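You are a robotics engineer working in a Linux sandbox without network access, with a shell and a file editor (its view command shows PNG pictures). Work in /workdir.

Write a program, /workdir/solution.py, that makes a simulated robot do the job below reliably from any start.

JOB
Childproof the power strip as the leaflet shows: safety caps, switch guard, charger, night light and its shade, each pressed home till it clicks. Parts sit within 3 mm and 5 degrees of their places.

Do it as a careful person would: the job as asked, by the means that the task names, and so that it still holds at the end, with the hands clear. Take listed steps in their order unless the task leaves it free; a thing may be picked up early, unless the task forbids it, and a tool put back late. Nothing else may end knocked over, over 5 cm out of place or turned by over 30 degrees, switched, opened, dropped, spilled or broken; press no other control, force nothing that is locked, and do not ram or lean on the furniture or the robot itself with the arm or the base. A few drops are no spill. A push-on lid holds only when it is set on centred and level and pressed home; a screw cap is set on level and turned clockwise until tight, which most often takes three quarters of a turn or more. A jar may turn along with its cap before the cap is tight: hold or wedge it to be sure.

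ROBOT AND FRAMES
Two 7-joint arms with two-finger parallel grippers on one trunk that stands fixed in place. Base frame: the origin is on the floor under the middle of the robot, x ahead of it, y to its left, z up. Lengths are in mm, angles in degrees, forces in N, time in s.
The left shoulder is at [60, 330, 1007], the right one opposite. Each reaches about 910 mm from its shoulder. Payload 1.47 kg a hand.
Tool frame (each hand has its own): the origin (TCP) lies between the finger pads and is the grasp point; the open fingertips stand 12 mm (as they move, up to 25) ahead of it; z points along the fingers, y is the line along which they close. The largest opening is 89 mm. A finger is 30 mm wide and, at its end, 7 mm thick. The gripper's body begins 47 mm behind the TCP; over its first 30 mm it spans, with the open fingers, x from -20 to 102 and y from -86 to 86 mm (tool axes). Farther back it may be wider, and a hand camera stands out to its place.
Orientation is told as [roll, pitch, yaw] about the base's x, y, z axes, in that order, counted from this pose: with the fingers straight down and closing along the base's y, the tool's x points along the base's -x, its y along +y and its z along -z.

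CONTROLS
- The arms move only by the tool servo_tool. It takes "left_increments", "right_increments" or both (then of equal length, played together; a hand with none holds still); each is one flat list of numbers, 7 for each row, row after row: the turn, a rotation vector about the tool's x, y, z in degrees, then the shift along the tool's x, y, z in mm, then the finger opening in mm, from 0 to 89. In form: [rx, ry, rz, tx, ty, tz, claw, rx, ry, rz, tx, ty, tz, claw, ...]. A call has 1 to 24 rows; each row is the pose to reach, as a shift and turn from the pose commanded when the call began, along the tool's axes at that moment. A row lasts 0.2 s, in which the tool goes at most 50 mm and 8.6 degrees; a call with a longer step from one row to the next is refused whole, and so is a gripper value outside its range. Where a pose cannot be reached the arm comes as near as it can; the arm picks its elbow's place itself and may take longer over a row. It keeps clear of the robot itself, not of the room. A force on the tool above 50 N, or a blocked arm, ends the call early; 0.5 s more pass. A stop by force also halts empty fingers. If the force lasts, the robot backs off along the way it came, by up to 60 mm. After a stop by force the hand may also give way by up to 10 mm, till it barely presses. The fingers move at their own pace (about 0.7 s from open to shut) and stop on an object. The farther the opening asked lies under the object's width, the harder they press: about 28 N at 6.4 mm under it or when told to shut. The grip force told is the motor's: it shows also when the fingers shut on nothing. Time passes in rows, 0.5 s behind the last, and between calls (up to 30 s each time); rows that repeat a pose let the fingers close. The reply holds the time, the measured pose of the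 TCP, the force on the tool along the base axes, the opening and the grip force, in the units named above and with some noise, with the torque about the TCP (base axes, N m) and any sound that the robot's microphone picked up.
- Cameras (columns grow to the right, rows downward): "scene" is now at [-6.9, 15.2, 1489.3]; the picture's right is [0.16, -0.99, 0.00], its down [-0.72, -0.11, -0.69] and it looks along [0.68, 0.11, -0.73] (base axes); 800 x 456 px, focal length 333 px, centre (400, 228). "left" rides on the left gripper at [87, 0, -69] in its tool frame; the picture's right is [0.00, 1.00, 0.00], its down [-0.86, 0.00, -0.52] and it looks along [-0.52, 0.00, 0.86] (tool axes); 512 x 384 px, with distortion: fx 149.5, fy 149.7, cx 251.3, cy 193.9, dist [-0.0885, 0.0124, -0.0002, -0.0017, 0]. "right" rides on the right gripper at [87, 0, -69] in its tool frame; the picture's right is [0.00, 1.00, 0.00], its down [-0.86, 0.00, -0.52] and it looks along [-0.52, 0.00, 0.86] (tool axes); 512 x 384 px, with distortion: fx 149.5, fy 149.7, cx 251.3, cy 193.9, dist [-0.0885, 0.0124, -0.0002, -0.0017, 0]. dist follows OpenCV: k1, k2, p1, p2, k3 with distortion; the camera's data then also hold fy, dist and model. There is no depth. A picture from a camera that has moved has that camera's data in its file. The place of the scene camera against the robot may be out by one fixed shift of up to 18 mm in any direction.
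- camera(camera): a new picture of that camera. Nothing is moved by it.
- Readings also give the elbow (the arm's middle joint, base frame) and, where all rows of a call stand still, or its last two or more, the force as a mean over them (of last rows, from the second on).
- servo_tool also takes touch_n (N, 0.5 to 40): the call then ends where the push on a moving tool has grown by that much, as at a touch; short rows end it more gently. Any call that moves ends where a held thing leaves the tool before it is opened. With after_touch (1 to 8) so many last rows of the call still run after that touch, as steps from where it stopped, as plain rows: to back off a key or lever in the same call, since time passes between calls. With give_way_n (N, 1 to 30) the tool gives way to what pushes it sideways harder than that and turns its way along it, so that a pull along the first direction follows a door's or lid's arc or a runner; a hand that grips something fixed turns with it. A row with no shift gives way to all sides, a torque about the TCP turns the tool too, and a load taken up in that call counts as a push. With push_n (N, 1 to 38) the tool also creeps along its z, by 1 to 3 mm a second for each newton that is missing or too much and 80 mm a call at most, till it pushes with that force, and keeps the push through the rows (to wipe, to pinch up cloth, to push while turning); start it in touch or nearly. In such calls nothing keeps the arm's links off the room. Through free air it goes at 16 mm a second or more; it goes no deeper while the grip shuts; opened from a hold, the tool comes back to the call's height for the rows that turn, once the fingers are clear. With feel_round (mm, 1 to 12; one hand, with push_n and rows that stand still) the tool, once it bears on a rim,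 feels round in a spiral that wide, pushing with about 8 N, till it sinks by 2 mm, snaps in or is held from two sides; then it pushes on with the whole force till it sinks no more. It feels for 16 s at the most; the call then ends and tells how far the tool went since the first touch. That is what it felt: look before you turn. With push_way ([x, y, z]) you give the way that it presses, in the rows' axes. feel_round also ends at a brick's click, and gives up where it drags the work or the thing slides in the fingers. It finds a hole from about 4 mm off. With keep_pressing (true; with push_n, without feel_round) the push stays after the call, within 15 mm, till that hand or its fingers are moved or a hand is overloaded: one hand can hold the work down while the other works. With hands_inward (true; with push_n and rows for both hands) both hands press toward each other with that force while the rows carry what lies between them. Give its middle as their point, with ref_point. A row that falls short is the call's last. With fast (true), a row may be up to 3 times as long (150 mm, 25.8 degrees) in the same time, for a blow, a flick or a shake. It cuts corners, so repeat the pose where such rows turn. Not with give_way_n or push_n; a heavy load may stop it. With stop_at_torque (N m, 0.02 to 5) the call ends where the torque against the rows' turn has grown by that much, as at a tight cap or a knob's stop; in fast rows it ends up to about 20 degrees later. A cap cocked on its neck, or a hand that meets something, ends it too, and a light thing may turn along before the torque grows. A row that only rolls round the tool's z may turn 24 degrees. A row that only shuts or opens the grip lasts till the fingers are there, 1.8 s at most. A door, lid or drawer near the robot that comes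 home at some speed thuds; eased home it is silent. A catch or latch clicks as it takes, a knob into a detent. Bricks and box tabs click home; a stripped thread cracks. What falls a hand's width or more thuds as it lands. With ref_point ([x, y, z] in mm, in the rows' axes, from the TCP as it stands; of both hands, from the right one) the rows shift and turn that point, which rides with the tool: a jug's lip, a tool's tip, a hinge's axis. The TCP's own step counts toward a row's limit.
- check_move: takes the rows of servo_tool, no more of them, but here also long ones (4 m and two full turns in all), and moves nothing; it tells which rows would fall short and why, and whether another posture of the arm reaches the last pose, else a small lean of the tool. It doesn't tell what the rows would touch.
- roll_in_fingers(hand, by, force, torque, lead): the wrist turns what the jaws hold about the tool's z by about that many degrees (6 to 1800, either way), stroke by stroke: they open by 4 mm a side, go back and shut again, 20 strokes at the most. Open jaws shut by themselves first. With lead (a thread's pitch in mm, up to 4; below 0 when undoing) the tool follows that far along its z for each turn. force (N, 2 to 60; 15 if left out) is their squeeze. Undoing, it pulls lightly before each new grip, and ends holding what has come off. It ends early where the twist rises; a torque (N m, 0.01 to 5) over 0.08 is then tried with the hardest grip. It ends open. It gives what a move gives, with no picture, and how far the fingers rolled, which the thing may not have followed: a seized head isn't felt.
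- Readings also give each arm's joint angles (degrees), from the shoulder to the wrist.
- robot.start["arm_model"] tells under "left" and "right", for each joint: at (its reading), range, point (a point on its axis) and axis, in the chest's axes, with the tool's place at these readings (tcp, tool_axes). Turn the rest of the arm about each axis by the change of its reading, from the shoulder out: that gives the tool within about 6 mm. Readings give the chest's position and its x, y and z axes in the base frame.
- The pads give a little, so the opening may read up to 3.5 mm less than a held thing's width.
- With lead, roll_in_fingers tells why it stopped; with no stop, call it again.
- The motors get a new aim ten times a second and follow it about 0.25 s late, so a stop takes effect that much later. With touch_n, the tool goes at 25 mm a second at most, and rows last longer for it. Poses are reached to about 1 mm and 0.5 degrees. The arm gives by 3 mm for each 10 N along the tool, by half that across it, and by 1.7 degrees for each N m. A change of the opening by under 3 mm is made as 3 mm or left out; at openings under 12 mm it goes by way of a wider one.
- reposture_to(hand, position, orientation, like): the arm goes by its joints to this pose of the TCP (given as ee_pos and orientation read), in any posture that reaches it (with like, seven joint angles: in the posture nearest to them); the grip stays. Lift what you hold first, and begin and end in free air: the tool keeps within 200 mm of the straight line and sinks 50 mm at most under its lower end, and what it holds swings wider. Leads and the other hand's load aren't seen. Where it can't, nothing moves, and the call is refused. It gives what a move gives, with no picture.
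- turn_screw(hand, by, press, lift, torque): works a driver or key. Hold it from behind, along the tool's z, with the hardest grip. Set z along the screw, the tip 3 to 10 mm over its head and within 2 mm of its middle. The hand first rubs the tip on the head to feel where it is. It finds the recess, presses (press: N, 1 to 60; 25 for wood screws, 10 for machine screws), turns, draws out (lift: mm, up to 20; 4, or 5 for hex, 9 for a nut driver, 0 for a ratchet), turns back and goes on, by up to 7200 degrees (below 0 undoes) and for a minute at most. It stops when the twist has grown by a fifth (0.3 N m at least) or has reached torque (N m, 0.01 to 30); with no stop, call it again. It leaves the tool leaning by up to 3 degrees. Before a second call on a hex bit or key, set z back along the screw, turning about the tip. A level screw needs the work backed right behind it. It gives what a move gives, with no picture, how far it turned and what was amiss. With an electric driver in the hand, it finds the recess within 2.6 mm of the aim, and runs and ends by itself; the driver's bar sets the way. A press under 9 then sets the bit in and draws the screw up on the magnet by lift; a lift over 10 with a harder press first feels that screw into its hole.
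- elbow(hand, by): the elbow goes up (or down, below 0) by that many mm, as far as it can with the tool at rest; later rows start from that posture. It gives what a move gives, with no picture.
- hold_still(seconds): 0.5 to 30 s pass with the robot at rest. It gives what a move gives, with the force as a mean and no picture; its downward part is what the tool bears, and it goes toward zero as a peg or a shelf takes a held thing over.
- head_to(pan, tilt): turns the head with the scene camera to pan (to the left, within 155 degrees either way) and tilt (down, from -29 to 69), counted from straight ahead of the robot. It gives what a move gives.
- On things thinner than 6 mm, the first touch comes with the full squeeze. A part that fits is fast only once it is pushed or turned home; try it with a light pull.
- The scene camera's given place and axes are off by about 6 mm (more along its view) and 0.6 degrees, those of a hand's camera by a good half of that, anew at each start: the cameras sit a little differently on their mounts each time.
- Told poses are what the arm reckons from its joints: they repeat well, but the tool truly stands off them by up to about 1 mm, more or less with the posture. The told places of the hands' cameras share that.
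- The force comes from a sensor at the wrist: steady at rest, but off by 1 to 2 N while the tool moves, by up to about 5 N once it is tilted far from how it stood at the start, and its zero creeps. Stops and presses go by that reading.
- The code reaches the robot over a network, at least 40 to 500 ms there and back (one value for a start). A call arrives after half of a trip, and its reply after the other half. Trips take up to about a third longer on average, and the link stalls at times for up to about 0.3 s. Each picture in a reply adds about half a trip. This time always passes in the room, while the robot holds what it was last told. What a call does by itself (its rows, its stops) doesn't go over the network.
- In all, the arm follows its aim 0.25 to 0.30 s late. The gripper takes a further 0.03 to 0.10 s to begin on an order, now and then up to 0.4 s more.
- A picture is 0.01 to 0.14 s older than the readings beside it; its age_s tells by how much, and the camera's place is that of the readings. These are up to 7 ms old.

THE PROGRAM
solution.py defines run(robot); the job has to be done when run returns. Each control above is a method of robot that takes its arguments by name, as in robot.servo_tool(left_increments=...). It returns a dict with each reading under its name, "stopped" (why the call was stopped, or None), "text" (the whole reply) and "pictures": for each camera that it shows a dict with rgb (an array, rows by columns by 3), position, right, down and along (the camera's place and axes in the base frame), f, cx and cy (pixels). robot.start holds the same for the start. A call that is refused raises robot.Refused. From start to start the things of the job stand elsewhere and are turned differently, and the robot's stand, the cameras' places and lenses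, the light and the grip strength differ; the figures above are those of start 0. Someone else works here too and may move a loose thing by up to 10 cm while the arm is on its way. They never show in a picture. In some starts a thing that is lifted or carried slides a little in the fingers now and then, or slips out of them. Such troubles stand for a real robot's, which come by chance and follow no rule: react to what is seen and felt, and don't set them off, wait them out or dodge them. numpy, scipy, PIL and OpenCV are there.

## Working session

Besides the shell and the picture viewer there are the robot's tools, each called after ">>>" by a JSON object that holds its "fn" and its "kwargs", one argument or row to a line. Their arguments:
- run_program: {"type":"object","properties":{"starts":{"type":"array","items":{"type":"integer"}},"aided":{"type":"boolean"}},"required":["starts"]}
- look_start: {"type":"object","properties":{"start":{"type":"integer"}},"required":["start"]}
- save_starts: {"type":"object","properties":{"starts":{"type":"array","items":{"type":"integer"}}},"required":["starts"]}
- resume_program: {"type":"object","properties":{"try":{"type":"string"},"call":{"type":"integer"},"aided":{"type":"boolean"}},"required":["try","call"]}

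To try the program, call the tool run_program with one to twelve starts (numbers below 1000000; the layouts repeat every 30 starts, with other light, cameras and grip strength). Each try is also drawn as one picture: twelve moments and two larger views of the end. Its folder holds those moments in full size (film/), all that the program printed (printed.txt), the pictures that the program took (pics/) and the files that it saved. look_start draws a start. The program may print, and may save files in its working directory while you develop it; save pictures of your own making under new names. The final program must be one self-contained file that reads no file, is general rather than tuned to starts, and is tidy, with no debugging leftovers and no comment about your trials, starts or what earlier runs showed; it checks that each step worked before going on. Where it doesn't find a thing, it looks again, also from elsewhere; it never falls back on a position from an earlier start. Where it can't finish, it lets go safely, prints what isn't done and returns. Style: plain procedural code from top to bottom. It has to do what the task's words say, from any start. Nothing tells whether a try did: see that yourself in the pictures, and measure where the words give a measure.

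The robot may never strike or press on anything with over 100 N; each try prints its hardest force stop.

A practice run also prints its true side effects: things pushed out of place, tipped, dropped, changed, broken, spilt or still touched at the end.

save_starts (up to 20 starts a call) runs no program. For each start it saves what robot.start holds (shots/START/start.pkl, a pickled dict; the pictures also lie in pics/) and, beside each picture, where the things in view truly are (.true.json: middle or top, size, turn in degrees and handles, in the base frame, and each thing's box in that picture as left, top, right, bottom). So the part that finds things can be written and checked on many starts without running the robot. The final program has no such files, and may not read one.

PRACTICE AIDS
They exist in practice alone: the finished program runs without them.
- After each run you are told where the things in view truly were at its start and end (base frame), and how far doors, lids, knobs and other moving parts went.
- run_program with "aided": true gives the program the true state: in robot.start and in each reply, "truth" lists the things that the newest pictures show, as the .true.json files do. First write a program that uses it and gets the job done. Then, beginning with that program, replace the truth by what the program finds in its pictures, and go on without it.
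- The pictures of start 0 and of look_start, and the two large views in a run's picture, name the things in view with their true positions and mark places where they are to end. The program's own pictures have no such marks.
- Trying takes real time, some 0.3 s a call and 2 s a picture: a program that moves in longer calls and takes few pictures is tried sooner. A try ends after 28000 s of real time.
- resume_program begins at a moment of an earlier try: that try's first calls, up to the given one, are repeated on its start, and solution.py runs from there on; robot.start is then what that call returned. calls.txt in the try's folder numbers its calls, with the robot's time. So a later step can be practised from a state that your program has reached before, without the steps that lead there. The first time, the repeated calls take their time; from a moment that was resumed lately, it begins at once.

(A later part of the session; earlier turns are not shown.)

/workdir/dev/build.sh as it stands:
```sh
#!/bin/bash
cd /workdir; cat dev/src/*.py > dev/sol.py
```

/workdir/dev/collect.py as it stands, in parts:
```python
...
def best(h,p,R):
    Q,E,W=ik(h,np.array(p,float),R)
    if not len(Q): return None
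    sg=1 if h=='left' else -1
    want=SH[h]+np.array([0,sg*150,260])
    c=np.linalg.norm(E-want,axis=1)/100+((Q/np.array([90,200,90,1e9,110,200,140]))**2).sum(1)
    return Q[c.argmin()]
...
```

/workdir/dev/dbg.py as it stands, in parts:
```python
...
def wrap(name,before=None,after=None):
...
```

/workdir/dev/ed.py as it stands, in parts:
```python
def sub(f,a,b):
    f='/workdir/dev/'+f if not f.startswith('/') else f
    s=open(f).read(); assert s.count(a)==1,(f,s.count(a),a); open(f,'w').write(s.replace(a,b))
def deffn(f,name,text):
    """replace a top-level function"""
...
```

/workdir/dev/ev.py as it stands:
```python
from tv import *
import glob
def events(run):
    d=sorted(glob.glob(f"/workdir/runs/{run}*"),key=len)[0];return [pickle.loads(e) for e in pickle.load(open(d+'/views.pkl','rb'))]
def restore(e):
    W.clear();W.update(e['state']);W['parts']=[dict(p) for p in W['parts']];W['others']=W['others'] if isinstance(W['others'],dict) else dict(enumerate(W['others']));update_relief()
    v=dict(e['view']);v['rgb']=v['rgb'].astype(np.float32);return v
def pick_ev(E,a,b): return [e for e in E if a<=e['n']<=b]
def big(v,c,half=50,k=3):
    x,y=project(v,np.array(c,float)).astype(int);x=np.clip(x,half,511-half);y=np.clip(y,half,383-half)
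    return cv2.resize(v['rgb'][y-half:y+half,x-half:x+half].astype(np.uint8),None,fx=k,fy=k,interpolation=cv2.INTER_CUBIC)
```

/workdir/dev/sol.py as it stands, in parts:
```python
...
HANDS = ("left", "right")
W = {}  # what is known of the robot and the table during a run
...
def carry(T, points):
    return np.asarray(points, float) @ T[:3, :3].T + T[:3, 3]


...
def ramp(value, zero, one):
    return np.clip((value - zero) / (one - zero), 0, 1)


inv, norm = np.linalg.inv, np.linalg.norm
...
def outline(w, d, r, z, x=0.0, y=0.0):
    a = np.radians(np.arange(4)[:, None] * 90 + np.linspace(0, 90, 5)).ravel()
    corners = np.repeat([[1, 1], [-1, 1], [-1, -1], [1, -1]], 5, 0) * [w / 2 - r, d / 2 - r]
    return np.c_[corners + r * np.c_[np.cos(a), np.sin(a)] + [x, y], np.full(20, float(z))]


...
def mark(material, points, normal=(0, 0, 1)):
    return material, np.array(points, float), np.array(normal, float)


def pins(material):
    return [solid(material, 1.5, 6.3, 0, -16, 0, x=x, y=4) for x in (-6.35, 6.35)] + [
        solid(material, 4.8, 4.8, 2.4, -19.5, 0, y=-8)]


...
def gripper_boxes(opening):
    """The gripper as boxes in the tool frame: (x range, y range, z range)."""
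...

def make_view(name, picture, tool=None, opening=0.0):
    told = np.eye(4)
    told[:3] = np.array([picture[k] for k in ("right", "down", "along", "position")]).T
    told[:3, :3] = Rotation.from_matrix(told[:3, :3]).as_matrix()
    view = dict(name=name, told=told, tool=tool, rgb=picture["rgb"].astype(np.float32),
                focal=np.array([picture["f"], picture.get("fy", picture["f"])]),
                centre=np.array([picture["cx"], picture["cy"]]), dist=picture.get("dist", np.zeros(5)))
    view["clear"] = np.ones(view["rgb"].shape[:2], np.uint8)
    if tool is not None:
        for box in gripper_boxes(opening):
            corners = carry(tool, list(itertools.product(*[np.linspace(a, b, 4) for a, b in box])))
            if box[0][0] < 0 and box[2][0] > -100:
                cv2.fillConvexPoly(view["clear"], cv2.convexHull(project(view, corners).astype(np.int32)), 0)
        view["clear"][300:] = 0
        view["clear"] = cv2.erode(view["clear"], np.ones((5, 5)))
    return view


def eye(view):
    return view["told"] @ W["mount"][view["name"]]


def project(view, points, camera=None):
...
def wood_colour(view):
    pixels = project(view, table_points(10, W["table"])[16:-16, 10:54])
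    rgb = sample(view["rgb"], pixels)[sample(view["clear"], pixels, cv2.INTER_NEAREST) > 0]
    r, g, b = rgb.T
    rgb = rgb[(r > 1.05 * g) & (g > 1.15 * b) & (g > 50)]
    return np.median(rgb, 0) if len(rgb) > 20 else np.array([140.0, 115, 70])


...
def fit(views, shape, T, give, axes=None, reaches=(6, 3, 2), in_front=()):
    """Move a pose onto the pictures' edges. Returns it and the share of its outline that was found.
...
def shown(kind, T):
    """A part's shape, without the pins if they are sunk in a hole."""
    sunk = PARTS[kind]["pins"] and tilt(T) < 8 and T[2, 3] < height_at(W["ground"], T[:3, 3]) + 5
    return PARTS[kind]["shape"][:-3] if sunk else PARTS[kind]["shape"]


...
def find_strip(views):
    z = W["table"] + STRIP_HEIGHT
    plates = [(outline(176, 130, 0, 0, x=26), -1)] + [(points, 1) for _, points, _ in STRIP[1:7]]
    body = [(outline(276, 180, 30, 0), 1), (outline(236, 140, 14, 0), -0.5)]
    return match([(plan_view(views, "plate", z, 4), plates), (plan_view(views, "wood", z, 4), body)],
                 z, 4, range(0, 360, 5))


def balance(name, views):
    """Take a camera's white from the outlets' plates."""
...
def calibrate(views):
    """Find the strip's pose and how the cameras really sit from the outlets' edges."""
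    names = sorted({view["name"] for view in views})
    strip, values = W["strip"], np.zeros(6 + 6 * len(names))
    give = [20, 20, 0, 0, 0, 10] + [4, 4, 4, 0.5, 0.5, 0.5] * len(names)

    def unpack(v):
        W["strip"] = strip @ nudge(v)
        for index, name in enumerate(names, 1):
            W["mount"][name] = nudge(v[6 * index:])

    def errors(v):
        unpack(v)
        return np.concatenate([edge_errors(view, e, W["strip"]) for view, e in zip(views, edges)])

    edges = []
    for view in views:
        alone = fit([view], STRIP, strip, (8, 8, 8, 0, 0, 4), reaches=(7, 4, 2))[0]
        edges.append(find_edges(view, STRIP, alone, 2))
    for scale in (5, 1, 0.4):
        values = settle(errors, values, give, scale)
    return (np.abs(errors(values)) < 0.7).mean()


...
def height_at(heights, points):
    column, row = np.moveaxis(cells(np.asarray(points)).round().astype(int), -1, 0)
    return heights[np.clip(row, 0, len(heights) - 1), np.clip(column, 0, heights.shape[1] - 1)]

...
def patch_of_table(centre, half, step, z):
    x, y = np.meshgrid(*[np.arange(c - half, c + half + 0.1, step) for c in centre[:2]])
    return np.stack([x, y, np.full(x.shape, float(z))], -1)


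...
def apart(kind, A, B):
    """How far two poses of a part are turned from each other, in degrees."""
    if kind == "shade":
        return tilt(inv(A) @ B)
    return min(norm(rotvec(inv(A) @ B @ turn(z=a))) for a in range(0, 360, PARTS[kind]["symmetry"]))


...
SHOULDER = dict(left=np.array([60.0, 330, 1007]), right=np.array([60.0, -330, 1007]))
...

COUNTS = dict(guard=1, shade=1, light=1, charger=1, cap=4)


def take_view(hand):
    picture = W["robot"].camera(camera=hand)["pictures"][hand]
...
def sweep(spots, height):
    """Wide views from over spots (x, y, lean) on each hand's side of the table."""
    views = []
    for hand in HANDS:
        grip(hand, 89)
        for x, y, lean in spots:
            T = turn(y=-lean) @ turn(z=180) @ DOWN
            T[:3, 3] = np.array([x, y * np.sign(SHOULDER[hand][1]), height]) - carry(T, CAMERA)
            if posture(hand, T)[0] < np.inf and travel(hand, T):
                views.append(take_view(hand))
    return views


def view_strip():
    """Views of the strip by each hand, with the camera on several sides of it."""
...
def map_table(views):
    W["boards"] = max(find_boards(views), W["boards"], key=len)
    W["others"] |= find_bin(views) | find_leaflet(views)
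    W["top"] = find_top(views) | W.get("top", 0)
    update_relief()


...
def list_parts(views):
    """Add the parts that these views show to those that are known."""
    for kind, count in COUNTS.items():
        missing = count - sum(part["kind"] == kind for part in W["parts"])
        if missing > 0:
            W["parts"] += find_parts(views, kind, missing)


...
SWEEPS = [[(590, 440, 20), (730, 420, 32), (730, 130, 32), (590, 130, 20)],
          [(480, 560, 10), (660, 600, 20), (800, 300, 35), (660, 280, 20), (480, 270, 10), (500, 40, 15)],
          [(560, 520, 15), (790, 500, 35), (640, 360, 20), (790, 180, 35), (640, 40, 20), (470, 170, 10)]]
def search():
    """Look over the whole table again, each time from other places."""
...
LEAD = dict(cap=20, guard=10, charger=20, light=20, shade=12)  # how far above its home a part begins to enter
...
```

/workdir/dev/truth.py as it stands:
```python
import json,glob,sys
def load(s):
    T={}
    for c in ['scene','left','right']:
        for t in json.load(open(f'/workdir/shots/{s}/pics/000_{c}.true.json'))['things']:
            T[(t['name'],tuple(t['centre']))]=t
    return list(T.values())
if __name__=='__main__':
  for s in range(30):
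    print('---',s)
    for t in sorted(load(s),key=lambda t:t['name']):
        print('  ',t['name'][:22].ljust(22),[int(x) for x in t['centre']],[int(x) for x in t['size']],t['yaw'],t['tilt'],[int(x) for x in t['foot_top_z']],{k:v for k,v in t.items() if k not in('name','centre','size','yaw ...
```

```bash
cd /workdir/dev; sed -n 1290,1650p sol.py
```

```text
        for lean, spin in ((20, 180), (10, 90), (0, 10), (10, 270)):
            T, sight = aimed(hand, point, lean, spin, 0, 14)
            T[:3, 3] = point - 185 * sight - carry(T, CAMERA)
            if posture(hand, T)[0] < np.inf and travel(hand, T):
                views.append(take_view(hand))
    return views


def map_table(views):
    W["boards"] = max(find_boards(views), W["boards"], key=len)
    W["others"] |= find_bin(views) | find_leaflet(views)
    W["top"] = find_top(views) | W.get("top", 0)
    update_relief()


def around(T):
    """The parts near a pose, held or not, as things that may hide what is there."""
    parts = W["parts"] + ([dict(W["held"], pose=held_pose())] if W["held"] else [])
    return [(shown(part["kind"], part["pose"]), part["pose"]) for part in parts
            if norm((part["pose"] - T)[:2, 3]) < 200]


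def relocate_strip(views, guess):
    """Fit the strip's pose to these views. False if it isn't about where it is guessed to be."""
    if not views:
        return False
    pose, share = fit(views, STRIP, guess, (5, 5, 0, 0, 0, 3), reaches=(4, 2, 2), in_front=around(guess))
    if share > 0.45:
        W["strip"] = pose
        update_relief()
    return share > 0.45


def list_parts(views):
    """Add the parts that these views show to those that are known."""
    for kind, count in COUNTS.items():
        missing = count - sum(part["kind"] == kind for part in W["parts"])
        if missing > 0:
            W["parts"] += find_parts(views, kind, missing)


def survey():
    """Find the strip, calibrate the cameras on it and map the table. False if there is no strip."""
    views = []
    for spots in SWEEPS:
        views += sweep(spots, 1000)
        for hand in HANDS:
            white = np.median([wood_colour(view) for view in views if view["name"] == hand], 0) / [1.21, 1, 0.66]
            W["white"][hand] = white / white[1]
        score, strip = find_strip(views)
        if score > 0.35:
            break
    else:
        return False
    W["strip"] = strip
    map_table(views)
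    close = view_strip()
    calibrate(close + [view for view in views if norm(eye(view)[:3, 3] - strip[:3, 3]) < 300])
    views += close
    for hand in HANDS:
        balance(hand, [view for view in views if view["name"] == hand])
    for view in views:
        view.pop("maps", None)
    map_table(views[:len(views) - len(close)])
    list_parts(views)
    if len(W["parts"]) < sum(COUNTS.values()):
        search()
    return True


SWEEPS = [[(590, 440, 20), (730, 420, 32), (730, 130, 32), (590, 130, 20)],
          [(480, 560, 10), (660, 600, 20), (800, 300, 35), (660, 280, 20), (480, 270, 10), (500, 40, 15)],
          [(560, 520, 15), (790, 500, 35), (640, 360, 20), (790, 180, 35), (640, 40, 20), (470, 170, 10)]]


def search():
    """Look over the whole table again, each time from other places."""
    W["searches"] += 1
    views = sweep(SWEEPS[W["searches"] % len(SWEEPS)], 965)
    if not relocate_strip(nearest(views, W["strip"][:3, 3], 3), W["strip"]):
        guess = find_strip(views)[1]
        relocate_strip(nearest(views, guess[:3, 3], 3), guess)
    map_table(views)
    list_parts(views)
    W["stale"] = False


def forget(part):
    W["parts"] = [other for other in W["parts"] if other is not part]


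def inspect(part):
    """Find a part's pose from close by, following it if it has been moved. False if it isn't to be seen."""
    kind, views = part["kind"], []
    for _ in range(8):
        point, view = middle(kind, part["pose"]), look(part, views)
        if view is None:
            break
        views.append(view)
        focused = [focus(view, point) for view in views]
        pose, quality, lead = recognise(focused, kind, guesses(focused, kind, point) + [part["pose"]])
        if quality < 0.25 or likeness(focused[-1:], kind, pose)[1] < 0:
            forget(part)
            found = find_parts([view], kind, 1, norm((table_points(4, 0) - point)[..., :2], axis=2) < 170)
            if not found:
                return False
            part.update(found[0], rounds=part["rounds"])
            W["parts"].append(part)
            views = [view] if norm(middle(kind, part["pose"]) - point) < 30 else []
            continue
        part.update(pose=pose, quality=quality, sure=lead > 80, views=focused)
        if len(views) >= (2 if part["sure"] and quality > 0.45 else 4):
            return True
    forget(part)
    return False

# ---------------------------------------------------------------- handling

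LEAD = dict(cap=20, guard=10, charger=20, light=20, shade=12)  # how far above its home a part begins to enter


def let_go(pose):
    """Open the fingers a little and rise clear, leaving the held part at a pose."""
    hand, part = W["held"]["hand"], W["held"]["part"]
    part["pose"], W["held"] = pose, None
    W["parts"].append(part)
    grip(hand, min(max(reading(hand, "grip_width"), 20) + 8, 89))
    glide(hand, raised(W["aim"][hand], 55))


def still_held():
    """False if the part has slipped out; it is then expected below the spot where that happened."""
    spot = W["held"].get("lost_at")
    if spot is not None:
        let_go(resting(W["held"]["kind"], (0, 0), 0, spot, height_at(W["ground"], spot)))
    return spot is None


def has_moved(part, view):
    kind, pose = part["kind"], part["pose"]
    seen, share = fit([view], shown(kind, pose), pose, (8, 8, 0, 0, 0, 10))
    if share > 0.6:
        return norm(middle(kind, seen) - middle(kind, pose)) > 4.5
    return likeness([view], kind, pose)[1] < 0.1


def pick(part, way):
    """Take a part up. False if it has moved or isn't held; a way that fails is noted."""
    hand, kind, width, rough = way["hand"], part["kind"], way["width"], "rough" in way["target"]
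    tool, heights = part["pose"] @ way["grasp"], way["start"]["heights"]
    gap = next((g for g in (16, 12) if clearance(heights[1], tool, jaw_points(width, g)) > 0.5), 9 if rough else 7)
    above = carry(part["pose"], surface(kind))[:, 2].max() - carry(tool, jaw_points(width, gap))[:, 2].min()
    part["failed"].append(way["key"])
    grip(hand, min(width + gap, 89))
    if not travel(hand, tool, above + 25):
        return False
    view = focus(take_view(hand), middle(kind, part["pose"]))
    if has_moved(part, view) and norm(part["pose"][:3, 3] - W["missed"]) > 4:
        W["missed"] = part["pose"][:3, 3]  # if the part is found there again, it hasn't moved after all
        part["failed"].pop()
        return False
    part["pose"] = fit(part["views"] + [view], shown(kind, part["pose"]), part["pose"], (2, 2, 0, 0, 0, 2), reaches=(2, 2))[0]
    tool = part["pose"] @ way["grasp"]
    glide(hand, raised(tool, above + 20))
    if lower(hand, tool, step=5) > 3:
        glide(hand, raised(tool, above + 40))
        W["stale"] = len(part["failed"]) > 1
        return False
    grip(hand, 0)
    off = inv(tool) @ tool_pose(hand)
    forget(part)
    W["held"] = dict(part=part, kind=kind, hand=hand, width=width,
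                     grasp=way["grasp"] @ shift(off[0, 3], 0, off[2, 3]) @ turn(y=rotvec(off)[1]))
    if not holding(hand) or not rough and abs(reading(hand, "grip_width") - width) > 4.5 or not lift(hand, 21):
        let_go(part["pose"])
        return False
    glide(hand, raised(W["aim"][hand], max(40, min(height_at(W["bulk"], tool[:3, 3]) - W["table"], 80))))
    return still_held()


def carry_over(pose, height):
    """Bring the held part over a pose. False if there is no way or the part is lost."""
    arrived = travel(W["held"]["hand"], pose @ W["held"]["grasp"], height)
    return still_held() and arrived


def put_down(target):
    """Stand the held part in a board's hole, or lay it on the table."""
    pose, held, hand = target["pose"], W["held"], W["held"]["hand"]
    if not carry_over(pose, 50):
        return
    if "board" in target:
        view, board = take_view(hand), W["boards"][target["board"]]
        seen = fit([view], BOARD, board, (4, 4, 0, 0, 0, 1), reaches=(4, 2, 2), in_front=around(board))[0]
        pose = seen @ inv(board) @ pose
    tool = pose @ held["grasp"]
    tool = raised(tool, max(1.4 - clearance(target["heights"][1], tool, jaw_points(held["width"], 7)), 0))
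    glide(hand, raised(tool, 26))
    if lower(hand, tool, force=3) > 8 and "board" in target and holding(hand):
        feel_in(hand, 5, 10)
    held["part"]["failed"] = []
    let_go(pose)


def press_on_top(hand, part, seat, highest):
    """Press a part that sits in its seat home with the fingertips, unless it stands too high to be in.

    Returns how far above its home it stays.
    """
    kind, T, clicks = part["kind"], W["aim"][hand].copy(), W["clicks"]
    opening, top = dict(cap=(0, 11), guard=(0, 18), charger=(0, 42), light=(13, 32), shade=(0, 33))[kind]
    grip(hand, opening)
    corner = -15 * np.sign(T[2, 0]) if abs(T[2, 0]) > 0.1 else 0
    T[:3, 3] += carry(W["strip"] @ seat, (0, 0, top)) - carry(T, (corner, 0, tip_reach(opening)))
    glide(hand, raised(T, 45))
    zero = reading(hand, "force")
    height = lower(hand, raised(T, -2)) - 2
    if height < highest:
        height = press(hand, zero, 45, T[2, 3] - 4) - T[2, 3]
    glide(hand, raised(T, 50))
    if W["clicks"] > clicks:
        part.update(seat=seat, pose=W["strip"] @ seat)
    return height


def install(seat):
    """Push the held part into its seat on the strip. It is still held afterwards if it found no way in."""
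    part, kind, hand = (W["held"][key] for key in ("part", "kind", "hand"))
    lead, clicks = LEAD[kind], W["clicks"]
    if not carry_over(W["strip"] @ seat, lead + 25):
        return
    if not relocate_strip([take_view(hand)], W["strip"]):
        W["stale"] = True
        return
    home = W["strip"] @ seat @ W["held"]["grasp"]
    glide(hand, raised(home, lead + 22))
    zero = reading(hand, "force")
    blocked = lower(hand, raised(home, -1)) > lead + 8
    if not still_held():
        return
    if blocked:
        W["stale"] = True
    elif PARTS[kind]["pins"]:
        feel_in(hand, 4, 30)
    else:
        press(hand, zero, 20, home[2, 3] - 1)
    above = tool_pose(hand)[2, 3] - home[2, 3]
    if W["clicks"] == clicks and above > 0.5 * lead and holding(hand) and lift(hand, 15):
        glide(hand, raised(home, lead + 35))
        return
    let_go(W["strip"] @ seat)
    if W["clicks"] > clicks:
        part["seat"] = seat
    else:
        press_on_top(hand, part, seat, 0.45 * lead)


def finish(part, way):
    """Press home a part that is seen to sit in its place. One that the full force can't push deeper is home."""
    hand, seat = way["hand"], way["target"]["seat"]
    part["failed"].append(("pressed",))
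    if travel(hand, way["target"]["pose"] @ way["grasp"], 70):
        if press_on_top(hand, part, seat, 0.7 * LEAD[part["kind"]]) < 0.3:
            part.update(seat=seat, pose=W["strip"] @ seat)

# ----------------------------------------------------------------- the job
# The leaflet's steps, with each part's place in the strip's frame.

STEPS = [("cap", [shift(-30, -34), shift(26, -34), shift(82, -34), shift(26, 34)]),
         ("guard", [shift(*SWITCH)]),
         ("charger", [shift(82, 34)]),
         ("light", [shift(-30, 34)]),
         ("shade", [shift(-30, 34, 24)])]


def free_hand(fallback=None):
    """Put down a part that is still held: over a hole if possible, else where it was taken, else right here."""
    for place in (refuge, lambda: fallback):
        target = W["held"] and place()
        if target:
            put_down(target)
    if W["held"]:
        hand = W["held"]["hand"]
        lower(hand, raised(W["aim"][hand], W["table"] - lowest(W["held"]["kind"], held_pose())), step=5)
        let_go(held_pose())


def sits_in(part, goal):
    """Whether a part stands upright and the right way round in its place on the strip, home or not."""
    home = W["strip"] @ goal
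    offset = (inv(home) @ part["pose"])[:3, 3]
    return norm(offset[:2]) < 3.5 and -3 < offset[2] < 0.7 * LEAD[part["kind"]] and apart(part["kind"], home, part["pose"]) < 8


def advance(kind, goals):
    """Bring a loose part of a kind one step nearer to one of the goals."""
    loose = [part for part in W["parts"] if part["kind"] == kind and part["seat"] is None]
    if not loose or W["stale"]:
        return search()
    part = min(loose, key=lambda part: (part["rounds"] // 4, part["rounds"] % 4 == 0, tilt(part["pose"])))
    part["rounds"] += 1
    if not inspect(part):
        return search()
    upright = tilt(part["pose"]) < 20
    part["sure"] |= upright and part["rounds"] > 2
    entered = [goal for goal in goals if sits_in(part, goal) and ("pressed",) not in part["failed"]]
    way = plan(part, entered or goals) or plan_shunt(part)
    if way is None:
        part["failed"] = []
    elif entered and "seat" in way["target"]:
        finish(part, way)
    elif pick(part, way):
        if "seat" not in way["target"]:
            put_down(way["target"])
        elif upright or abs(reading(way["hand"], "grip_width") - way["width"]) < 1.3:
            install(way["target"]["seat"])
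        free_hand(way["start"])


def vacant(kind, goals):
    """The goals at which no part of a kind has been fitted."""
    seats = [part["seat"] for part in W["parts"] if part["kind"] == kind and part["seat"] is not None]
    return [goal for goal in goals if all(norm((goal - seat)[:3, 3]) > 1 for seat in seats)]


def do_step(kind, goals):
    """Fit parts of a kind at all of these goals. True if each has clicked home."""
    for _ in range(12 + 5 * len(goals)):
        advance(kind, vacant(kind, goals))
        if not vacant(kind, goals):
            return True
    return False


def run(robot):
    W.clear()
    W.update(robot=robot, readings=dict(robot.start), clicks=0, searches=0, held=None, stale=False,
             missed=np.zeros(3), table=740.0, strip=None, boards=[], others={}, parts=[], white={},
             mount={hand: np.eye(4) for hand in HANDS}, opening={hand: 89.0 for hand in HANDS})
    W["aim"] = {hand: tool_pose(hand) for hand in HANDS}
    update_relief()
    try:
        if survey():
            for kind, goals in STEPS:
                if not do_step(kind, goals):
                    break
    except robot.Refused as refusal:
        print("A move was refused:", refusal)
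        free_hand()
    for hand in HANDS:
        park(hand)
    for kind, goals in STEPS:
        if vacant(kind, goals):
            print(f"Not done: {kind} ({len(vacant(kind, goals))} of {len(goals)} not fitted)")
```

```bash
cd /workdir/dev; grep -h "calibrate" ../runs/02[2-7]*/printed.txt ../runs/02[2-7]*/*/printed.txt 2>/dev/null | cut -c1-120 | head -60; ls ../runs | tail -12; cat dbg.py | head -80; cat ed.py
```

```text
026_start36
026_start47
027_start150
027_start153
027_start156
027_start159
027_start162
027_start165
027_start168
027_start171
027_start174
027_start177

# ======================= development logging =======================
import pickle, time, traceback
np.set_printoptions(precision=1,suppress=True,linewidth=200)
LOG=open('log.txt','w',buffering=1);D=dict(depth=0,n=0,pics=0,truth=[],events=[])
CZ=dict(cap=-4.5,light=9.5,charger=11,guard=9,shade=16.5)
def L(*a): print('%6.1f'%W.get('readings',{}).get('t',0),'c%d'%D['n'],' '*D['depth']+' '.join(str(x) for x in a),file=LOG)
def yawof(T): return np.degrees(np.arctan2(T[1,0],T[0,0]))
def pd(kind,T):
    c=carry(T,(0,0,CZ[kind]));s=f'{kind}@{c} y{yawof(T):.0f} t{tilt(T):.0f}'
    tt=[t for t in D['truth'] if t['name'].endswith(kind)]
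    if tt:
        t=min(tt,key=lambda t:norm(c-t['centre']));per=PARTS[kind]['symmetry']
        s+=f" ERR{c-t['centre']} dy{(yawof(T)-t['yaw']+per/2)%per-per/2:.0f} dt{tilt(T)-t['tilt']:.0f}"
    return s
def sd():
    T=W['strip'];s=f'strip {T[:3,3]} y{yawof(T):.1f}'
    for t in D['truth']:
        if t['name']=='power strip': s+=f" true {t['centre'][:2]} {t['yaw']}"
    return s
class Proxy:
    def __init__(s,r): s.r=r;s.start=r.start;s.Refused=r.Refused
    def __getattr__(s,name):
        def call(**kw):
            D['n']+=1
            try: r=getattr(s.r,name)(**kw)
            except s.Refused as e: L('REFUSED',name,e);raise
            if name=='camera': D['truth']=r.get('truth',[]);D['pics']+=1;return r
            h=kw.get('hand') or ('left' if 'left_increments' in kw else 'right')
            o={k:v for k,v in kw.items() if k in('touch_n','push_n','feel_round','give_way_n')};F=np.array(r[h+'_force'])
            if o and o.get('touch_n')!=9 or r['stopped'] or r.get('heard') or norm(F)>4:
                L('.',name[:5],h[0],o,r[h+'_ee_pos'],r[h+'_orientation'],'F',F,'w',r[h+'_grip_width'],r.get('heard') or '',(r['stopped'] or '').replace('stopped in row','').split('; the comm')[0][:110],[v for k,v in r.items() if 'since' in k] or '',('wrist %s q %s'%(arm_shape(h,np.array([r[h+'_joint angles']]))[1][0],r[h+'_joint angles'])) if 'blocked' in str(r['stopped']) or 'limit' in str(r['stopped']) else '')
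            return r
        return call
def wrap(name,before=None,after=None):
    f=globals()[name]
    def g(*a,**k):
        if before: L(name,before(*a,**k))
        D['depth']+=bool(before)
        try: r=f(*a,**k)
        finally: D['depth']-=bool(before)
        if after:
            s=after(r,*a,**k)
            if s is not None: L('>'+name,s)
        return r
    globals()[name]=g
def wd(w):
    if w is None: return 'NONE'
    t=w['target'];lean=lambda p:round(180-tilt(p['pose']@w['grasp']))
    return f"{'GOAL' if 'seat' in t else 'STAND' if 'board' in t else 'BED'} {w['hand']} cost {w['cost']:.1f} lean {lean(w['start'])}>{lean(t)} w{w['width']} to {t['pose'][:3,3]}"
def slim(v): return {k:(x.astype(np.uint8) if k=='rgb' else x) for k,x in v.items() if k in('name','told','tool','rgb','focal','centre','dist','clear')}
def state(): return {k:W.get(k) for k in('table','strip','boards','others','white','mount','top')}|dict(parts=[{k:p.get(k) for k in('kind','pose','seat')} for p in W['parts']],held=W['held'] and {k:W['held'][k] for k in('kind','grasp','width')})
def keep(r,hand):
    for t in D['truth']:
        if 'bin' in t['name'] or 'board' in t['name'] or 'leaflet' in t['name']:
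            o=D.setdefault('furn',{}).setdefault(t['name'],t)
            if norm(np.subtract(o['centre'],t['centre']))>2.5: L('MOVED',t['name'],o['centre'],t['centre']);D['furn'][t['name']]=t
    D['events'].append(pickle.dumps(dict(view=slim(r),n=D['n'],where=[f.name for f in traceback.extract_stack() if f.name!='g'][-5:-1],truth=D['truth'],state=state())))
wrap('take_view',after=lambda r,h:keep(r,h) or (('held '+pd(W['held']['kind'],held_pose())) if W['held'] else None))
wrap('survey',lambda:'',lambda r:sd()+' boards %d others %d'%(len(W['boards']),len(W['others'])))
wrap('calibrate',after=lambda r,v:(round(r,2),len(v)))
wrap('find_strip',after=lambda r,v:round(r[0],2))
wrap('find_parts',after=lambda r,v,k,*a:[k]+['%.2f '%p['quality']+pd(k,p['pose']).split(' ERR')[0] for p in r])
wrap('search',lambda:'')
wrap('inspect',lambda p:p['kind'],lambda r,p:f"{r} {pd(p['kind'],p['pose'])} q{p['quality']:.2f} sure {p.get('sure')} views {len(p.get('views',[]))}")
wrap('plan',after=lambda r,*a:wd(r));wrap('plan_shunt',after=lambda r,*a:wd(r))
wrap('pick',lambda p,w:'',lambda r,p,w:f"{r} {pd(p['kind'],p['pose'])} w {reading(w['hand'],'grip_width')}")
wrap('travel',after=lambda r,h,T,*a:None if r else f'FAILED {h} {T[:3,3]} at {tool_pose(h)[:3,3]}')
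wrap('swing',after=lambda r,h,T,*a:None if r else f'no way {h} {T[:3,3]}')
wrap('relocate_strip',after=lambda r,v,g:f"{r} {fit(v,STRIP,W['strip'],(5,5,0,0,0,3),reaches=(2,),in_front=around(g))[1]:.2f} "+sd())
wrap('has_moved',after=lambda r,p,v:f"{r} like {likeness([v],p['kind'],p['pose'])[1]:.2f} share {fit([v],shown(p['kind'],p['pose']),p['pose'],(1,1,0,0,0,1),reaches=(2,))[1]:.2f}")
wrap('recognise',after=lambda r,v,k,p:f"n{len(v)} q{r[1]:.2f} lead {min(r[2],999):.0f} {pd(k,r[0])}" if any(f.name=='inspect' for f in traceback.extract_stack()[-5:]) else None)
def hopinfo(h,T,j):
    if not W['held']: return
    p=(arm_shape(h,np.linspace(reading(h,'joint angles'),j,25))[2]@inv(W['held']['grasp']))[:,:3,3];e=height_at(2*cv2.distanceTransform(np.pad(W['top'],1),cv2.DIST_L2,3)[1:-1,1:-1],p)
    L('carry edge %d (%d %d) zmax %d len %d turn %d'%(e.min(),e[0],e[-1],p[:,2].max(),norm(np.diff(p,axis=0),axis=1).sum(),abs(j-reading(h,'joint angles')).max()))
_hop=hop
def hop(*a): hopinfo(*a);return _hop(*a)
wrap('still_held',after=lambda r:None if r else 'DROPPED')
wrap('lift',after=lambda r,*a:None if r else 'STUCK')
def sub(f,a,b):
    f='/workdir/dev/'+f if not f.startswith('/') else f
    s=open(f).read(); assert s.count(a)==1,(f,s.count(a),a); open(f,'w').write(s.replace(a,b))
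def deffn(f,name,text):
    """replace a top-level function"""
    import re
    f='/workdir/dev/'+f;s=open(f).read()
    m=re.search(r'^(@functools.cache\n)?def '+name+r'\(.*?(?=\n\n\n|\n*\Z)',s,re.S|re.M);assert m,name
    if text is None: s=s[:m.start()]+s[m.end():].lstrip('\n')
    else: s=s[:m.start()]+text.strip('\n')+s[m.end():]
    open(f,'w').write(s)
```

```bash
cd /workdir/dev; python - <<'E'
import ast,collections
src=open('sol.py').read()
t=ast.parse(src)
names=collections.Counter(n.id for n in ast.walk(t) if isinstance(n,ast.Name) and isinstance(n.ctx,ast.Load))
for n in t.body:
    if isinstance(n,ast.FunctionDef) and names[n.name]==0: print("unused fn",n.name)
    if isinstance(n,ast.Assign):
        for tg in ast.walk(n.targets[0]):
            if isinstance(tg,ast.Name) and names[tg.id]==0: print("unused const",tg.id)
# unused locals / args
for f in ast.walk(t):
    if isinstance(f,ast.FunctionDef):
        loads={n.id for n in ast.walk(f) if isinstance(n,ast.Name) and isinstance(n.ctx,ast.Load)}
        for n in ast.walk(f):
            if isinstance(n,ast.Name) and isinstance(n.ctx,ast.Store) and n.id not in loads and n.id!='_': print(f.name,"unused local",n.id)
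        for a in f.args.args:
            if a.arg not in loads: print(f.name,"unused arg",a.arg)
print(max(len(l) for l in src.splitlines()), sum(len(l)>120 for l in src.splitlines()))
E
grep -n '"tool"\|\["tool"\]' sol.py; grep -n 'maps\["\|"hole"\|"pale"\|"spot"\|"top"' sol.py | wc -l
```

```text
unused fn run
128 12
24
```

```bash
cd /workdir; ls runs/027_start150; grep -h ">calibrate" runs/02[0-7]*/log.txt | awk '{print $(NF-1),$NF}' | sort | uniq -c | head -60; grep -h ">find_strip" runs/02[0-7]*/log.txt | awk '{print $NF}' | sort | uniq -c; grep -n "tool" dev/t4[0-8].py dev/reg.py dev/sv.py | head
```

```text
calls.txt
film
film.png
log.txt
pics
printed.txt
solution.py
views.pkl
      1 (np.float64(0.81), 10)
      1 (np.float64(0.81), 9)
      1 (np.float64(0.82), 9)
      1 (np.float64(0.83), 9)
      1 (np.float64(0.84), 9)
      4 (np.float64(0.86), 9)
      2 (np.float64(0.87), 10)
      1 (np.float64(0.87), 9)
      1 (np.float64(0.88), 9)
      2 (np.float64(0.91), 11)
      1 (np.float64(0.92), 10)
      1 (np.float64(0.93), 12)
      1 (np.float64(0.93), 9)
      2 (np.float64(0.94), 10)
      1 (np.float64(0.94), 11)
      1 (np.float64(0.94), 9)
      2 (np.float64(0.95), 12)
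      1 (np.float64(0.96), 10)
      3 (np.float64(0.97), 10)
      1 (np.float64(0.97), 12)
      1 (np.float64(0.97), 6)
      2 (np.float64(0.98), 12)
      3 (np.float64(0.99), 11)
      3 (np.float64(0.99), 12)
      2 (np.float64(0.99), 9)
      7 (np.float64(1.0), 10)
      6 (np.float64(1.0), 11)
      4 (np.float64(1.0), 12)
      5 (np.float64(1.0), 6)
      1 (np.float64(1.0), 8)
      7 (np.float64(1.0), 9)
      1 0.55
      1 0.56
      2 0.57
      1 0.58
      2 0.61
      1 0.62
      2 0.63
      9 0.64
      5 0.65
      4 0.66
      6 0.67
     13 0.68
      8 0.69
     10 0.7
      3 0.72
      1 0.73
      2 0.74
      1 0.75
```

```bash
cd /workdir/dev; cp -r src /tmp/src_027; awk 'length>120{print FILENAME":"FNR": "$0}' src/*.py; grep -n "^def survey" -B3 -A40 src/55_look.py; for f in src/*.py; do echo $f; head -3 $f | cut -c1-60; tail -2 $f | cut -c1-60; done; cat mk.sh
```

```text
src/10_shapes.py:52:                mark("port", outline(12, 3.5, 0, 42, y=10.5)), mark("port", outline(12, 3.5, 0, 42, y=-0.5))] + pins("pin"),
src/20_vision.py:84:             yellow=ramp(warm, -0.04, -0.09) * ramp(blue, -0.2, -0.35) * ramp(red, -0.02, 0.04) * ramp(light, -0.8, -0.4),
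src/35_parts.py:133:     fits = [found for found in fits if found["fraction"] > best["fraction"] - 0.15 and found["share"] > best["share"] - 0.3]
src/35_parts.py:168:         if part["quality"] > 0.25 and all(norm(part["pose"][:3, 3] - p["pose"][:3, 3]) > 25 for p in parts + W["parts"]):
src/40_motion.py:52:             q1, q3 = np.arctan2(s * upper[:, 1, 2], s * upper[:, 0, 2]), np.arctan2(s * upper[:, 2, 1], -s * upper[:, 2, 0])
src/40_motion.py:170:     reply = W["robot"].reposture_to(hand=hand, position=T[:3, 3].tolist(), orientation=angles.tolist(), like=joints.tolist())
src/50_plan.py:90:     return [(index, T) for index, T in holes if height_at(heights, patch_of_table(T[:3, 3], 24, 4, 0)).max() < T[2, 3] + 1]
src/50_plan.py:111:         ways += itertools.islice((dict(way, cost=0.6 * (way["cost"] + rest[0]["cost"]) + 2) for way, rest in onward if rest), 6)
src/50_plan.py:177:     merit = np.minimum(room, 70) + np.minimum(inland, 140) / 5 - abs(norm((points - SHOULDER[hand])[..., :2], axis=2) - 500) / 8
src/55_look.py:42:             cost += 3 * (height_at(hiding, path) > path[:, 2]).any() + sum(3 * ramp(sight @ line, 0.5, 1) for line in lines)
src/60_actions.py:47:     part["pose"] = fit(part["views"] + [view], shown(kind, part["pose"]), part["pose"], (2, 2, 0, 0, 0, 2), reaches=(2, 2))[0]
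src/70_run.py:28:     return norm(offset[:2]) < 3.5 and -3 < offset[2] < 0.7 * LEAD[part["kind"]] and apart(part["kind"], home, part["pose"]) < 8
108-            W["parts"] += find_parts(views, kind, missing)
109-
110-
111:def survey():
112-    """Find the strip, calibrate the cameras on it and map the table. False if there is no strip."""
113-    views = []
114-    for spots in SWEEPS:
115-        views += sweep(spots, 1000)
116-        for hand in HANDS:
117-            white = np.median([wood_colour(view) for view in views if view["name"] == hand], 0) / [1.21, 1, 0.66]
118-            W["white"][hand] = white / white[1]
119-        score, strip = find_strip(views)
120-        if score > 0.35:
121-            break
122-    else:
123-        return False
124-    W["strip"] = strip
125-    map_table(views)
126-    close = view_strip()
127-    calibrate(close + [view for view in views if norm(eye(view)[:3, 3] - strip[:3, 3]) < 300])
128-    views += close
129-    for hand in HANDS:
130-        balance(hand, [view for view in views if view["name"] == hand])
131-    for view in views:
132-        view.pop("maps", None)
133-    map_table(views[:len(views) - len(close)])
134-    list_parts(views)
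135-    if len(W["parts"]) < sum(COUNTS.values()):
136-        search()
137-    return True
138-
139-
140-SWEEPS = [[(590, 440, 20), (730, 420, 32), (730, 130, 32), (590, 130, 20)],
141-          [(480, 560, 10), (660, 600, 20), (800, 300, 35), (660, 280, 20), (480, 270, 10), (500, 40, 15)],
142-          [(560, 520, 15), (790, 500, 35), (640, 360, 20), (790, 180, 35), (640, 40, 20), (470, 170, 10)]]
143-
144-
145-def search():
146-    """Look over the whole table again, each time from other places."""
147-    W["searches"] += 1
148-    views = sweep(SWEEPS[W["searches"] % len(SWEEPS)], 965)
149-    if not relocate_strip(nearest(views, W["strip"][:3, 3], 3), W["strip"]):
150-        guess = find_strip(views)[1]
151-        relocate_strip(nearest(views, guess[:3, 3], 3), guess)
src/00_head.py
"""Childproof the power strip: caps, switch guard, charger, 

The hand cameras survey the table and are calibrated on the 
DOWN = turn(y=180)  # the tool's pose at orientation [0, 0, 

src/10_shapes.py

# ----------------------------------------------------------
# A shape is a list of convex patches: (material, points, no
    return min(carry(T, points)[:, 2].min() for _, points, _

src/20_vision.py

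# ----------------------------------------------------------

    return body + marks, body / area, keying

src/30_survey.py

# ------------------------------------------------------ the

    column, row = np.moveaxis(cells(np.asarray(points)).roun
    return heights[np.clip(row, 0, len(heights) - 1), np.cli
src/35_parts.py

# ----------------------------------------------------------

            parts.append(part)
    return parts[:count]
src/40_motion.py

# ----------------------------------------------------------

    move(hand, deepest, step=8)
    return deepest[2, 3]
src/50_plan.py

# ----------------------------------------------------------
# A place is a pose that a part has or may be given. A grasp
            return min(ways, key=lambda way: way["cost"])
    return None
src/55_look.py

# ----------------------------------------------------------

    forget(part)
    return False
src/60_actions.py

# ----------------------------------------------------------

        if press_on_top(hand, part, seat, 0.7 * LEAD[part["k
            part.update(seat=seat, pose=W["strip"] @ seat)
src/70_run.py

# ----------------------------------------------------------
# The leaflet's steps, with each part's place in the strip's
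        if vacant(kind, goals):
            print(f"Not done: {kind} ({len(vacant(kind, goal
#!/bin/bash
cd /workdir; bash dev/build.sh; cat dev/sol.py dev/dbg.py > solution.py; python -m pyflakes dev/sol.py 2>/dev/null; python -c "import ast;ast.parse(open('solution.py').read())"
```

```bash
cd /workdir/dev; cat build.sh; python - <<'E'
from ed import *
sub('src/10_shapes.py','''               mark("port", outline(12, 3.5, 0, 42, y=10.5)), mark("port", outline(12, 3.5, 0, 42, y=-0.5))] + pins("pin"),
''','''               *[mark("port", outline(12, 3.5, 0, 42, y=y)) for y in (10.5, -0.5)]] + pins("pin"),
''')
sub('src/20_vision.py','''            yellow=ramp(warm, -0.04, -0.09) * ramp(blue, -0.2, -0.35) * ramp(red, -0.02, 0.04) * ramp(light, -0.8, -0.4),
''','''            yellow=(ramp(warm, -0.04, -0.09) * ramp(blue, -0.2, -0.35)
                    * ramp(red, -0.02, 0.04) * ramp(light, -0.8, -0.4)),
''')
deffn('src/20_vision.py','make_view','''
def make_view(name, picture, tool, opening):
    """A hand camera's picture with its lens, its told pose and a mask of what the fingers leave clear."""
    told = np.eye(4)
    told[:3] = np.array([picture[k] for k in ("right", "down", "along", "position")]).T
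    told[:3, :3] = Rotation.from_matrix(told[:3, :3]).as_matrix()
    view = dict(name=name, told=told, rgb=picture["rgb"].astype(np.float32),
                focal=np.array([picture["f"], picture.get("fy", picture["f"])]),
                centre=np.array([picture["cx"], picture["cy"]]), dist=picture.get("dist", np.zeros(5)))
    clear = np.ones(view["rgb"].shape[:2], np.uint8)
    for box in gripper_boxes(opening):
        corners = carry(tool, list(itertools.product(*[np.linspace(a, b, 4) for a, b in box])))
        if box[0][0] < 0 and box[2][0] > -100:
            cv2.fillConvexPoly(clear, cv2.convexHull(project(view, corners).astype(np.int32)), 0)
    clear[300:] = 0
    return dict(view, clear=cv2.erode(clear, np.ones((5, 5))))
''')
sub('src/35_parts.py','''    fits = [found for found in fits if found["fraction"] > best["fraction"] - 0.15 and found["share"] > best["share"] - 0.3]
''','''    fits = [found for found in fits
            if found["fraction"] > best["fraction"] - 0.15 and found["share"] > best["share"] - 0.3]
''')
sub('src/35_parts.py','''        if part["quality"] > 0.25 and all(norm(part["pose"][:3, 3] - p["pose"][:3, 3]) > 25 for p in parts + W["parts"]):
''','''        alone = all(norm(part["pose"][:3, 3] - other["pose"][:3, 3]) > 25 for other in parts + W["parts"])
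        if part["quality"] > 0.25 and alone:
''')
sub('src/40_motion.py','''            q1, q3 = np.arctan2(s * upper[:, 1, 2], s * upper[:, 0, 2]), np.arctan2(s * upper[:, 2, 1], -s * upper[:, 2, 0])
''','''            q1 = np.arctan2(s * upper[:, 1, 2], s * upper[:, 0, 2])
            q3 = np.arctan2(s * upper[:, 2, 1], -s * upper[:, 2, 0])
''')
sub('src/40_motion.py','''    reply = W["robot"].reposture_to(hand=hand, position=T[:3, 3].tolist(), orientation=angles.tolist(), like=joints.tolist())
''','''    reply = W["robot"].reposture_to(hand=hand, position=T[:3, 3].tolist(), orientation=angles.tolist(),
                                    like=joints.tolist())
''')
sub('src/50_plan.py','''    return [(index, T) for index, T in holes if height_at(heights, patch_of_table(T[:3, 3], 24, 4, 0)).max() < T[2, 3] + 1]
''','''    return [(index, T) for index, T in holes
            if height_at(heights, patch_of_table(T[:3, 3], 24, 4, 0)).max() < T[2, 3] + 1]
''')
sub('src/50_plan.py','''        ways += itertools.islice((dict(way, cost=0.6 * (way["cost"] + rest[0]["cost"]) + 2) for way, rest in onward if rest), 6)
''','''        detours = (dict(way, cost=0.6 * (way["cost"] + rest[0]["cost"]) + 2) for way, rest in onward if rest)
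        ways += itertools.islice(detours, 6)
''')
sub('src/50_plan.py','''    merit = np.minimum(room, 70) + np.minimum(inland, 140) / 5 - abs(norm((points - SHOULDER[hand])[..., :2], axis=2) - 500) / 8
''','''    reach = norm((points - SHOULDER[hand])[..., :2], axis=2)
    merit = np.minimum(room, 70) + np.minimum(inland, 140) / 5 - abs(reach - 500) / 8
''')
sub('src/55_look.py','''            cost += 3 * (height_at(hiding, path) > path[:, 2]).any() + sum(3 * ramp(sight @ line, 0.5, 1) for line in lines)
''','''            cost += 3 * (height_at(hiding, path) > path[:, 2]).any()
            cost += sum(3 * ramp(sight @ line, 0.5, 1) for line in lines)
''')
sub('src/60_actions.py','''    part["pose"] = fit(part["views"] + [view], shown(kind, part["pose"]), part["pose"], (2, 2, 0, 0, 0, 2), reaches=(2, 2))[0]
''','''    views = part["views"] + [view]
    part["pose"] = fit(views, shown(kind, part["pose"]), part["pose"], (2, 2, 0, 0, 0, 2), reaches=(2, 2))[0]
''')
sub('src/70_run.py','''    home = W["strip"] @ goal
    offset = (inv(home) @ part["pose"])[:3, 3]
    return norm(offset[:2]) < 3.5 and -3 < offset[2] < 0.7 * LEAD[part["kind"]] and apart(part["kind"], home, part["pose"]) < 8
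''','''    kind, home = part["kind"], W["strip"] @ goal
    offset = (inv(home) @ part["pose"])[:3, 3]
    return norm(offset[:2]) < 3.5 and -3 < offset[2] < 0.7 * LEAD[kind] and apart(kind, home, part["pose"]) < 8
''')
deffn('src/55_look.py','survey','''
def survey(spots):
    """Find the strip from these spots, calibrate the cameras on it and map the table. False if it isn't found."""
    W["mount"] = {hand: np.eye(4) for hand in HANDS}
    wide = sweep(spots, 1000)
    if any(all(view["name"] != hand for view in wide) for hand in HANDS):
        return False
    for hand in HANDS:
        white = np.median([wood_colour(view) for view in wide if view["name"] == hand], 0) / [1.21, 1, 0.66]
        W["white"][hand] = white / white[1]
    score, strip = find_strip(wide)
    if score < 0.35:
        return False
    W["strip"] = strip
    map_table(wide)
    close = view_strip()
    if calibrate(close + [view for view in wide if norm(eye(view)[:3, 3] - strip[:3, 3]) < 300]) < 0.5:
        return False
    for hand in HANDS:
        balance(hand, [view for view in wide + close if view["name"] == hand])
    map_table(wide)
    list_parts(wide + close)
    if len(W["parts"]) < sum(COUNTS.values()):
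        search()
    return True
''')
s=open('src/55_look.py').read()
i=s.index('SWEEPS = [[');j=s.index('def search')
sw=s[i:j].rstrip('\n')
s=s[:i]+s[j:]
s=s.replace('COUNTS = dict(guard=1, shade=1, light=1, charger=1, cap=4)\n','COUNTS = dict(guard=1, shade=1, light=1, charger=1, cap=4)\n\n# Three sets of viewpoints that each cover a hand\'s half of the table: (x, y, lean).\n'+sw+'\n')
s=s.replace('"""Wide views from over spots (x, y, lean) on each hand\'s side of the table."""','"""Wide views from over these spots on each hand\'s side of the table."""')
open('src/55_look.py','w').write(s)
sub('src/30_survey.py','''"""Find the strip's pose and how the cameras really sit from the outlets' edges."""''','''"""Find the strip's pose and how the cameras really sit. Returns the share of the outlets' edges that agree."""''')
sub('src/70_run.py','''             mount={hand: np.eye(4) for hand in HANDS}, opening={hand: 89.0 for hand in HANDS})''','''             opening={hand: 89.0 for hand in HANDS})''')
sub('src/70_run.py','''        if survey():''','''        if any(survey(spots) for spots in SWEEPS):''')
sub('dbg.py',"wrap('survey',lambda:'',lambda r:","wrap('survey',lambda s:'',lambda r,s:")
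for f in ('30_survey','35_parts','40_motion','50_plan','55_look','60_actions'):
    s=open(f'src/{f}.py').read().rstrip('\n')+'\n\n';open(f'src/{f}.py','w').write(s)
E
bash mk.sh; grep -n -B3 '^# -----' sol.py | head -70; awk 'length>120' sol.py; grep -n '"tool"' sol.py; grep -n '"backdrop"\|"telling"\|"maps"' sol.py
```

```text
#!/bin/bash
cd /workdir; cat dev/src/*.py > dev/sol.py
17-W = {}  # what is known of the robot and the table during a run
18-
19-
20:# ---------------------------------------------------------------- geometry
--
55-DOWN = turn(y=180)  # the tool's pose at orientation [0, 0, 0]
56-
57-
58:# ------------------------------------------------------------------ shapes
--
163-    return min(carry(T, points)[:, 2].min() for _, points, _ in PARTS[kind]["shape"])
164-
165-
166:# ---------------------------------------------------------------- pictures
--
286-    return evidence(views, material, table_points(step, z))
287-
288-
289:# ----------------------------------------------------------- shape fitting
--
440-    return body + marks, body / area, keying
441-
442-
443:# ------------------------------------------------------ the table's layout
--
570-    return heights[np.clip(row, 0, len(heights) - 1), np.clip(column, 0, heights.shape[1] - 1)]
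571-
572-
573:# ----------------------------------------------------------- finding parts
--
743-    return parts[:count]
744-
745-
746:# ---------------------------------------------------------------- the arms
--
843-    return cv2.dilate(heights, cv2.getStructuringElement(cv2.MORPH_ELLIPSE, (by + 1, by + 1)))
844-
845-
846:# ------------------------------------------------------------------ moving
--
1007-    return deepest[2, 3]
1008-
1009-
1010:# ---------------------------------------------------------------- planning
--
1230-    return None
1231-
1232-
1233:# ----------------------------------------------------------------- looking
--
1413-    return False
1414-
1415-
1416:# ---------------------------------------------------------------- handling
--
1564-            part.update(seat=seat, pose=W["strip"] @ seat)
1565-
1566-
1567:# ----------------------------------------------------------------- the job
234:    if "maps" not in view:
268:        view["maps"] = {material: np.uint8(100 * image + 0.5) for material, image in maps.items()}
269:    return view["maps"]
483:        view.pop("maps", None)
582:    if "backdrop" not in view:
593:        view["backdrop"] = hits.astype(np.float32)
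594:    return view["backdrop"]
635:    if "telling" not in view:
636:        view["telling"] = telling_colours(view)
637:    return dict(view, maps=view["telling"], clear=clear, level=hits[..., 2] - 1)
```

```bash
cd /workdir; cp dev/sol.py solution.py; python -c "import solution"; rm -rf __pycache__; grep -c "truth\|open(" solution.py; md5sum solution.py
```

```text
0
00e0c82ddd8e5d2f8464201e4fad366d  solution.py
```

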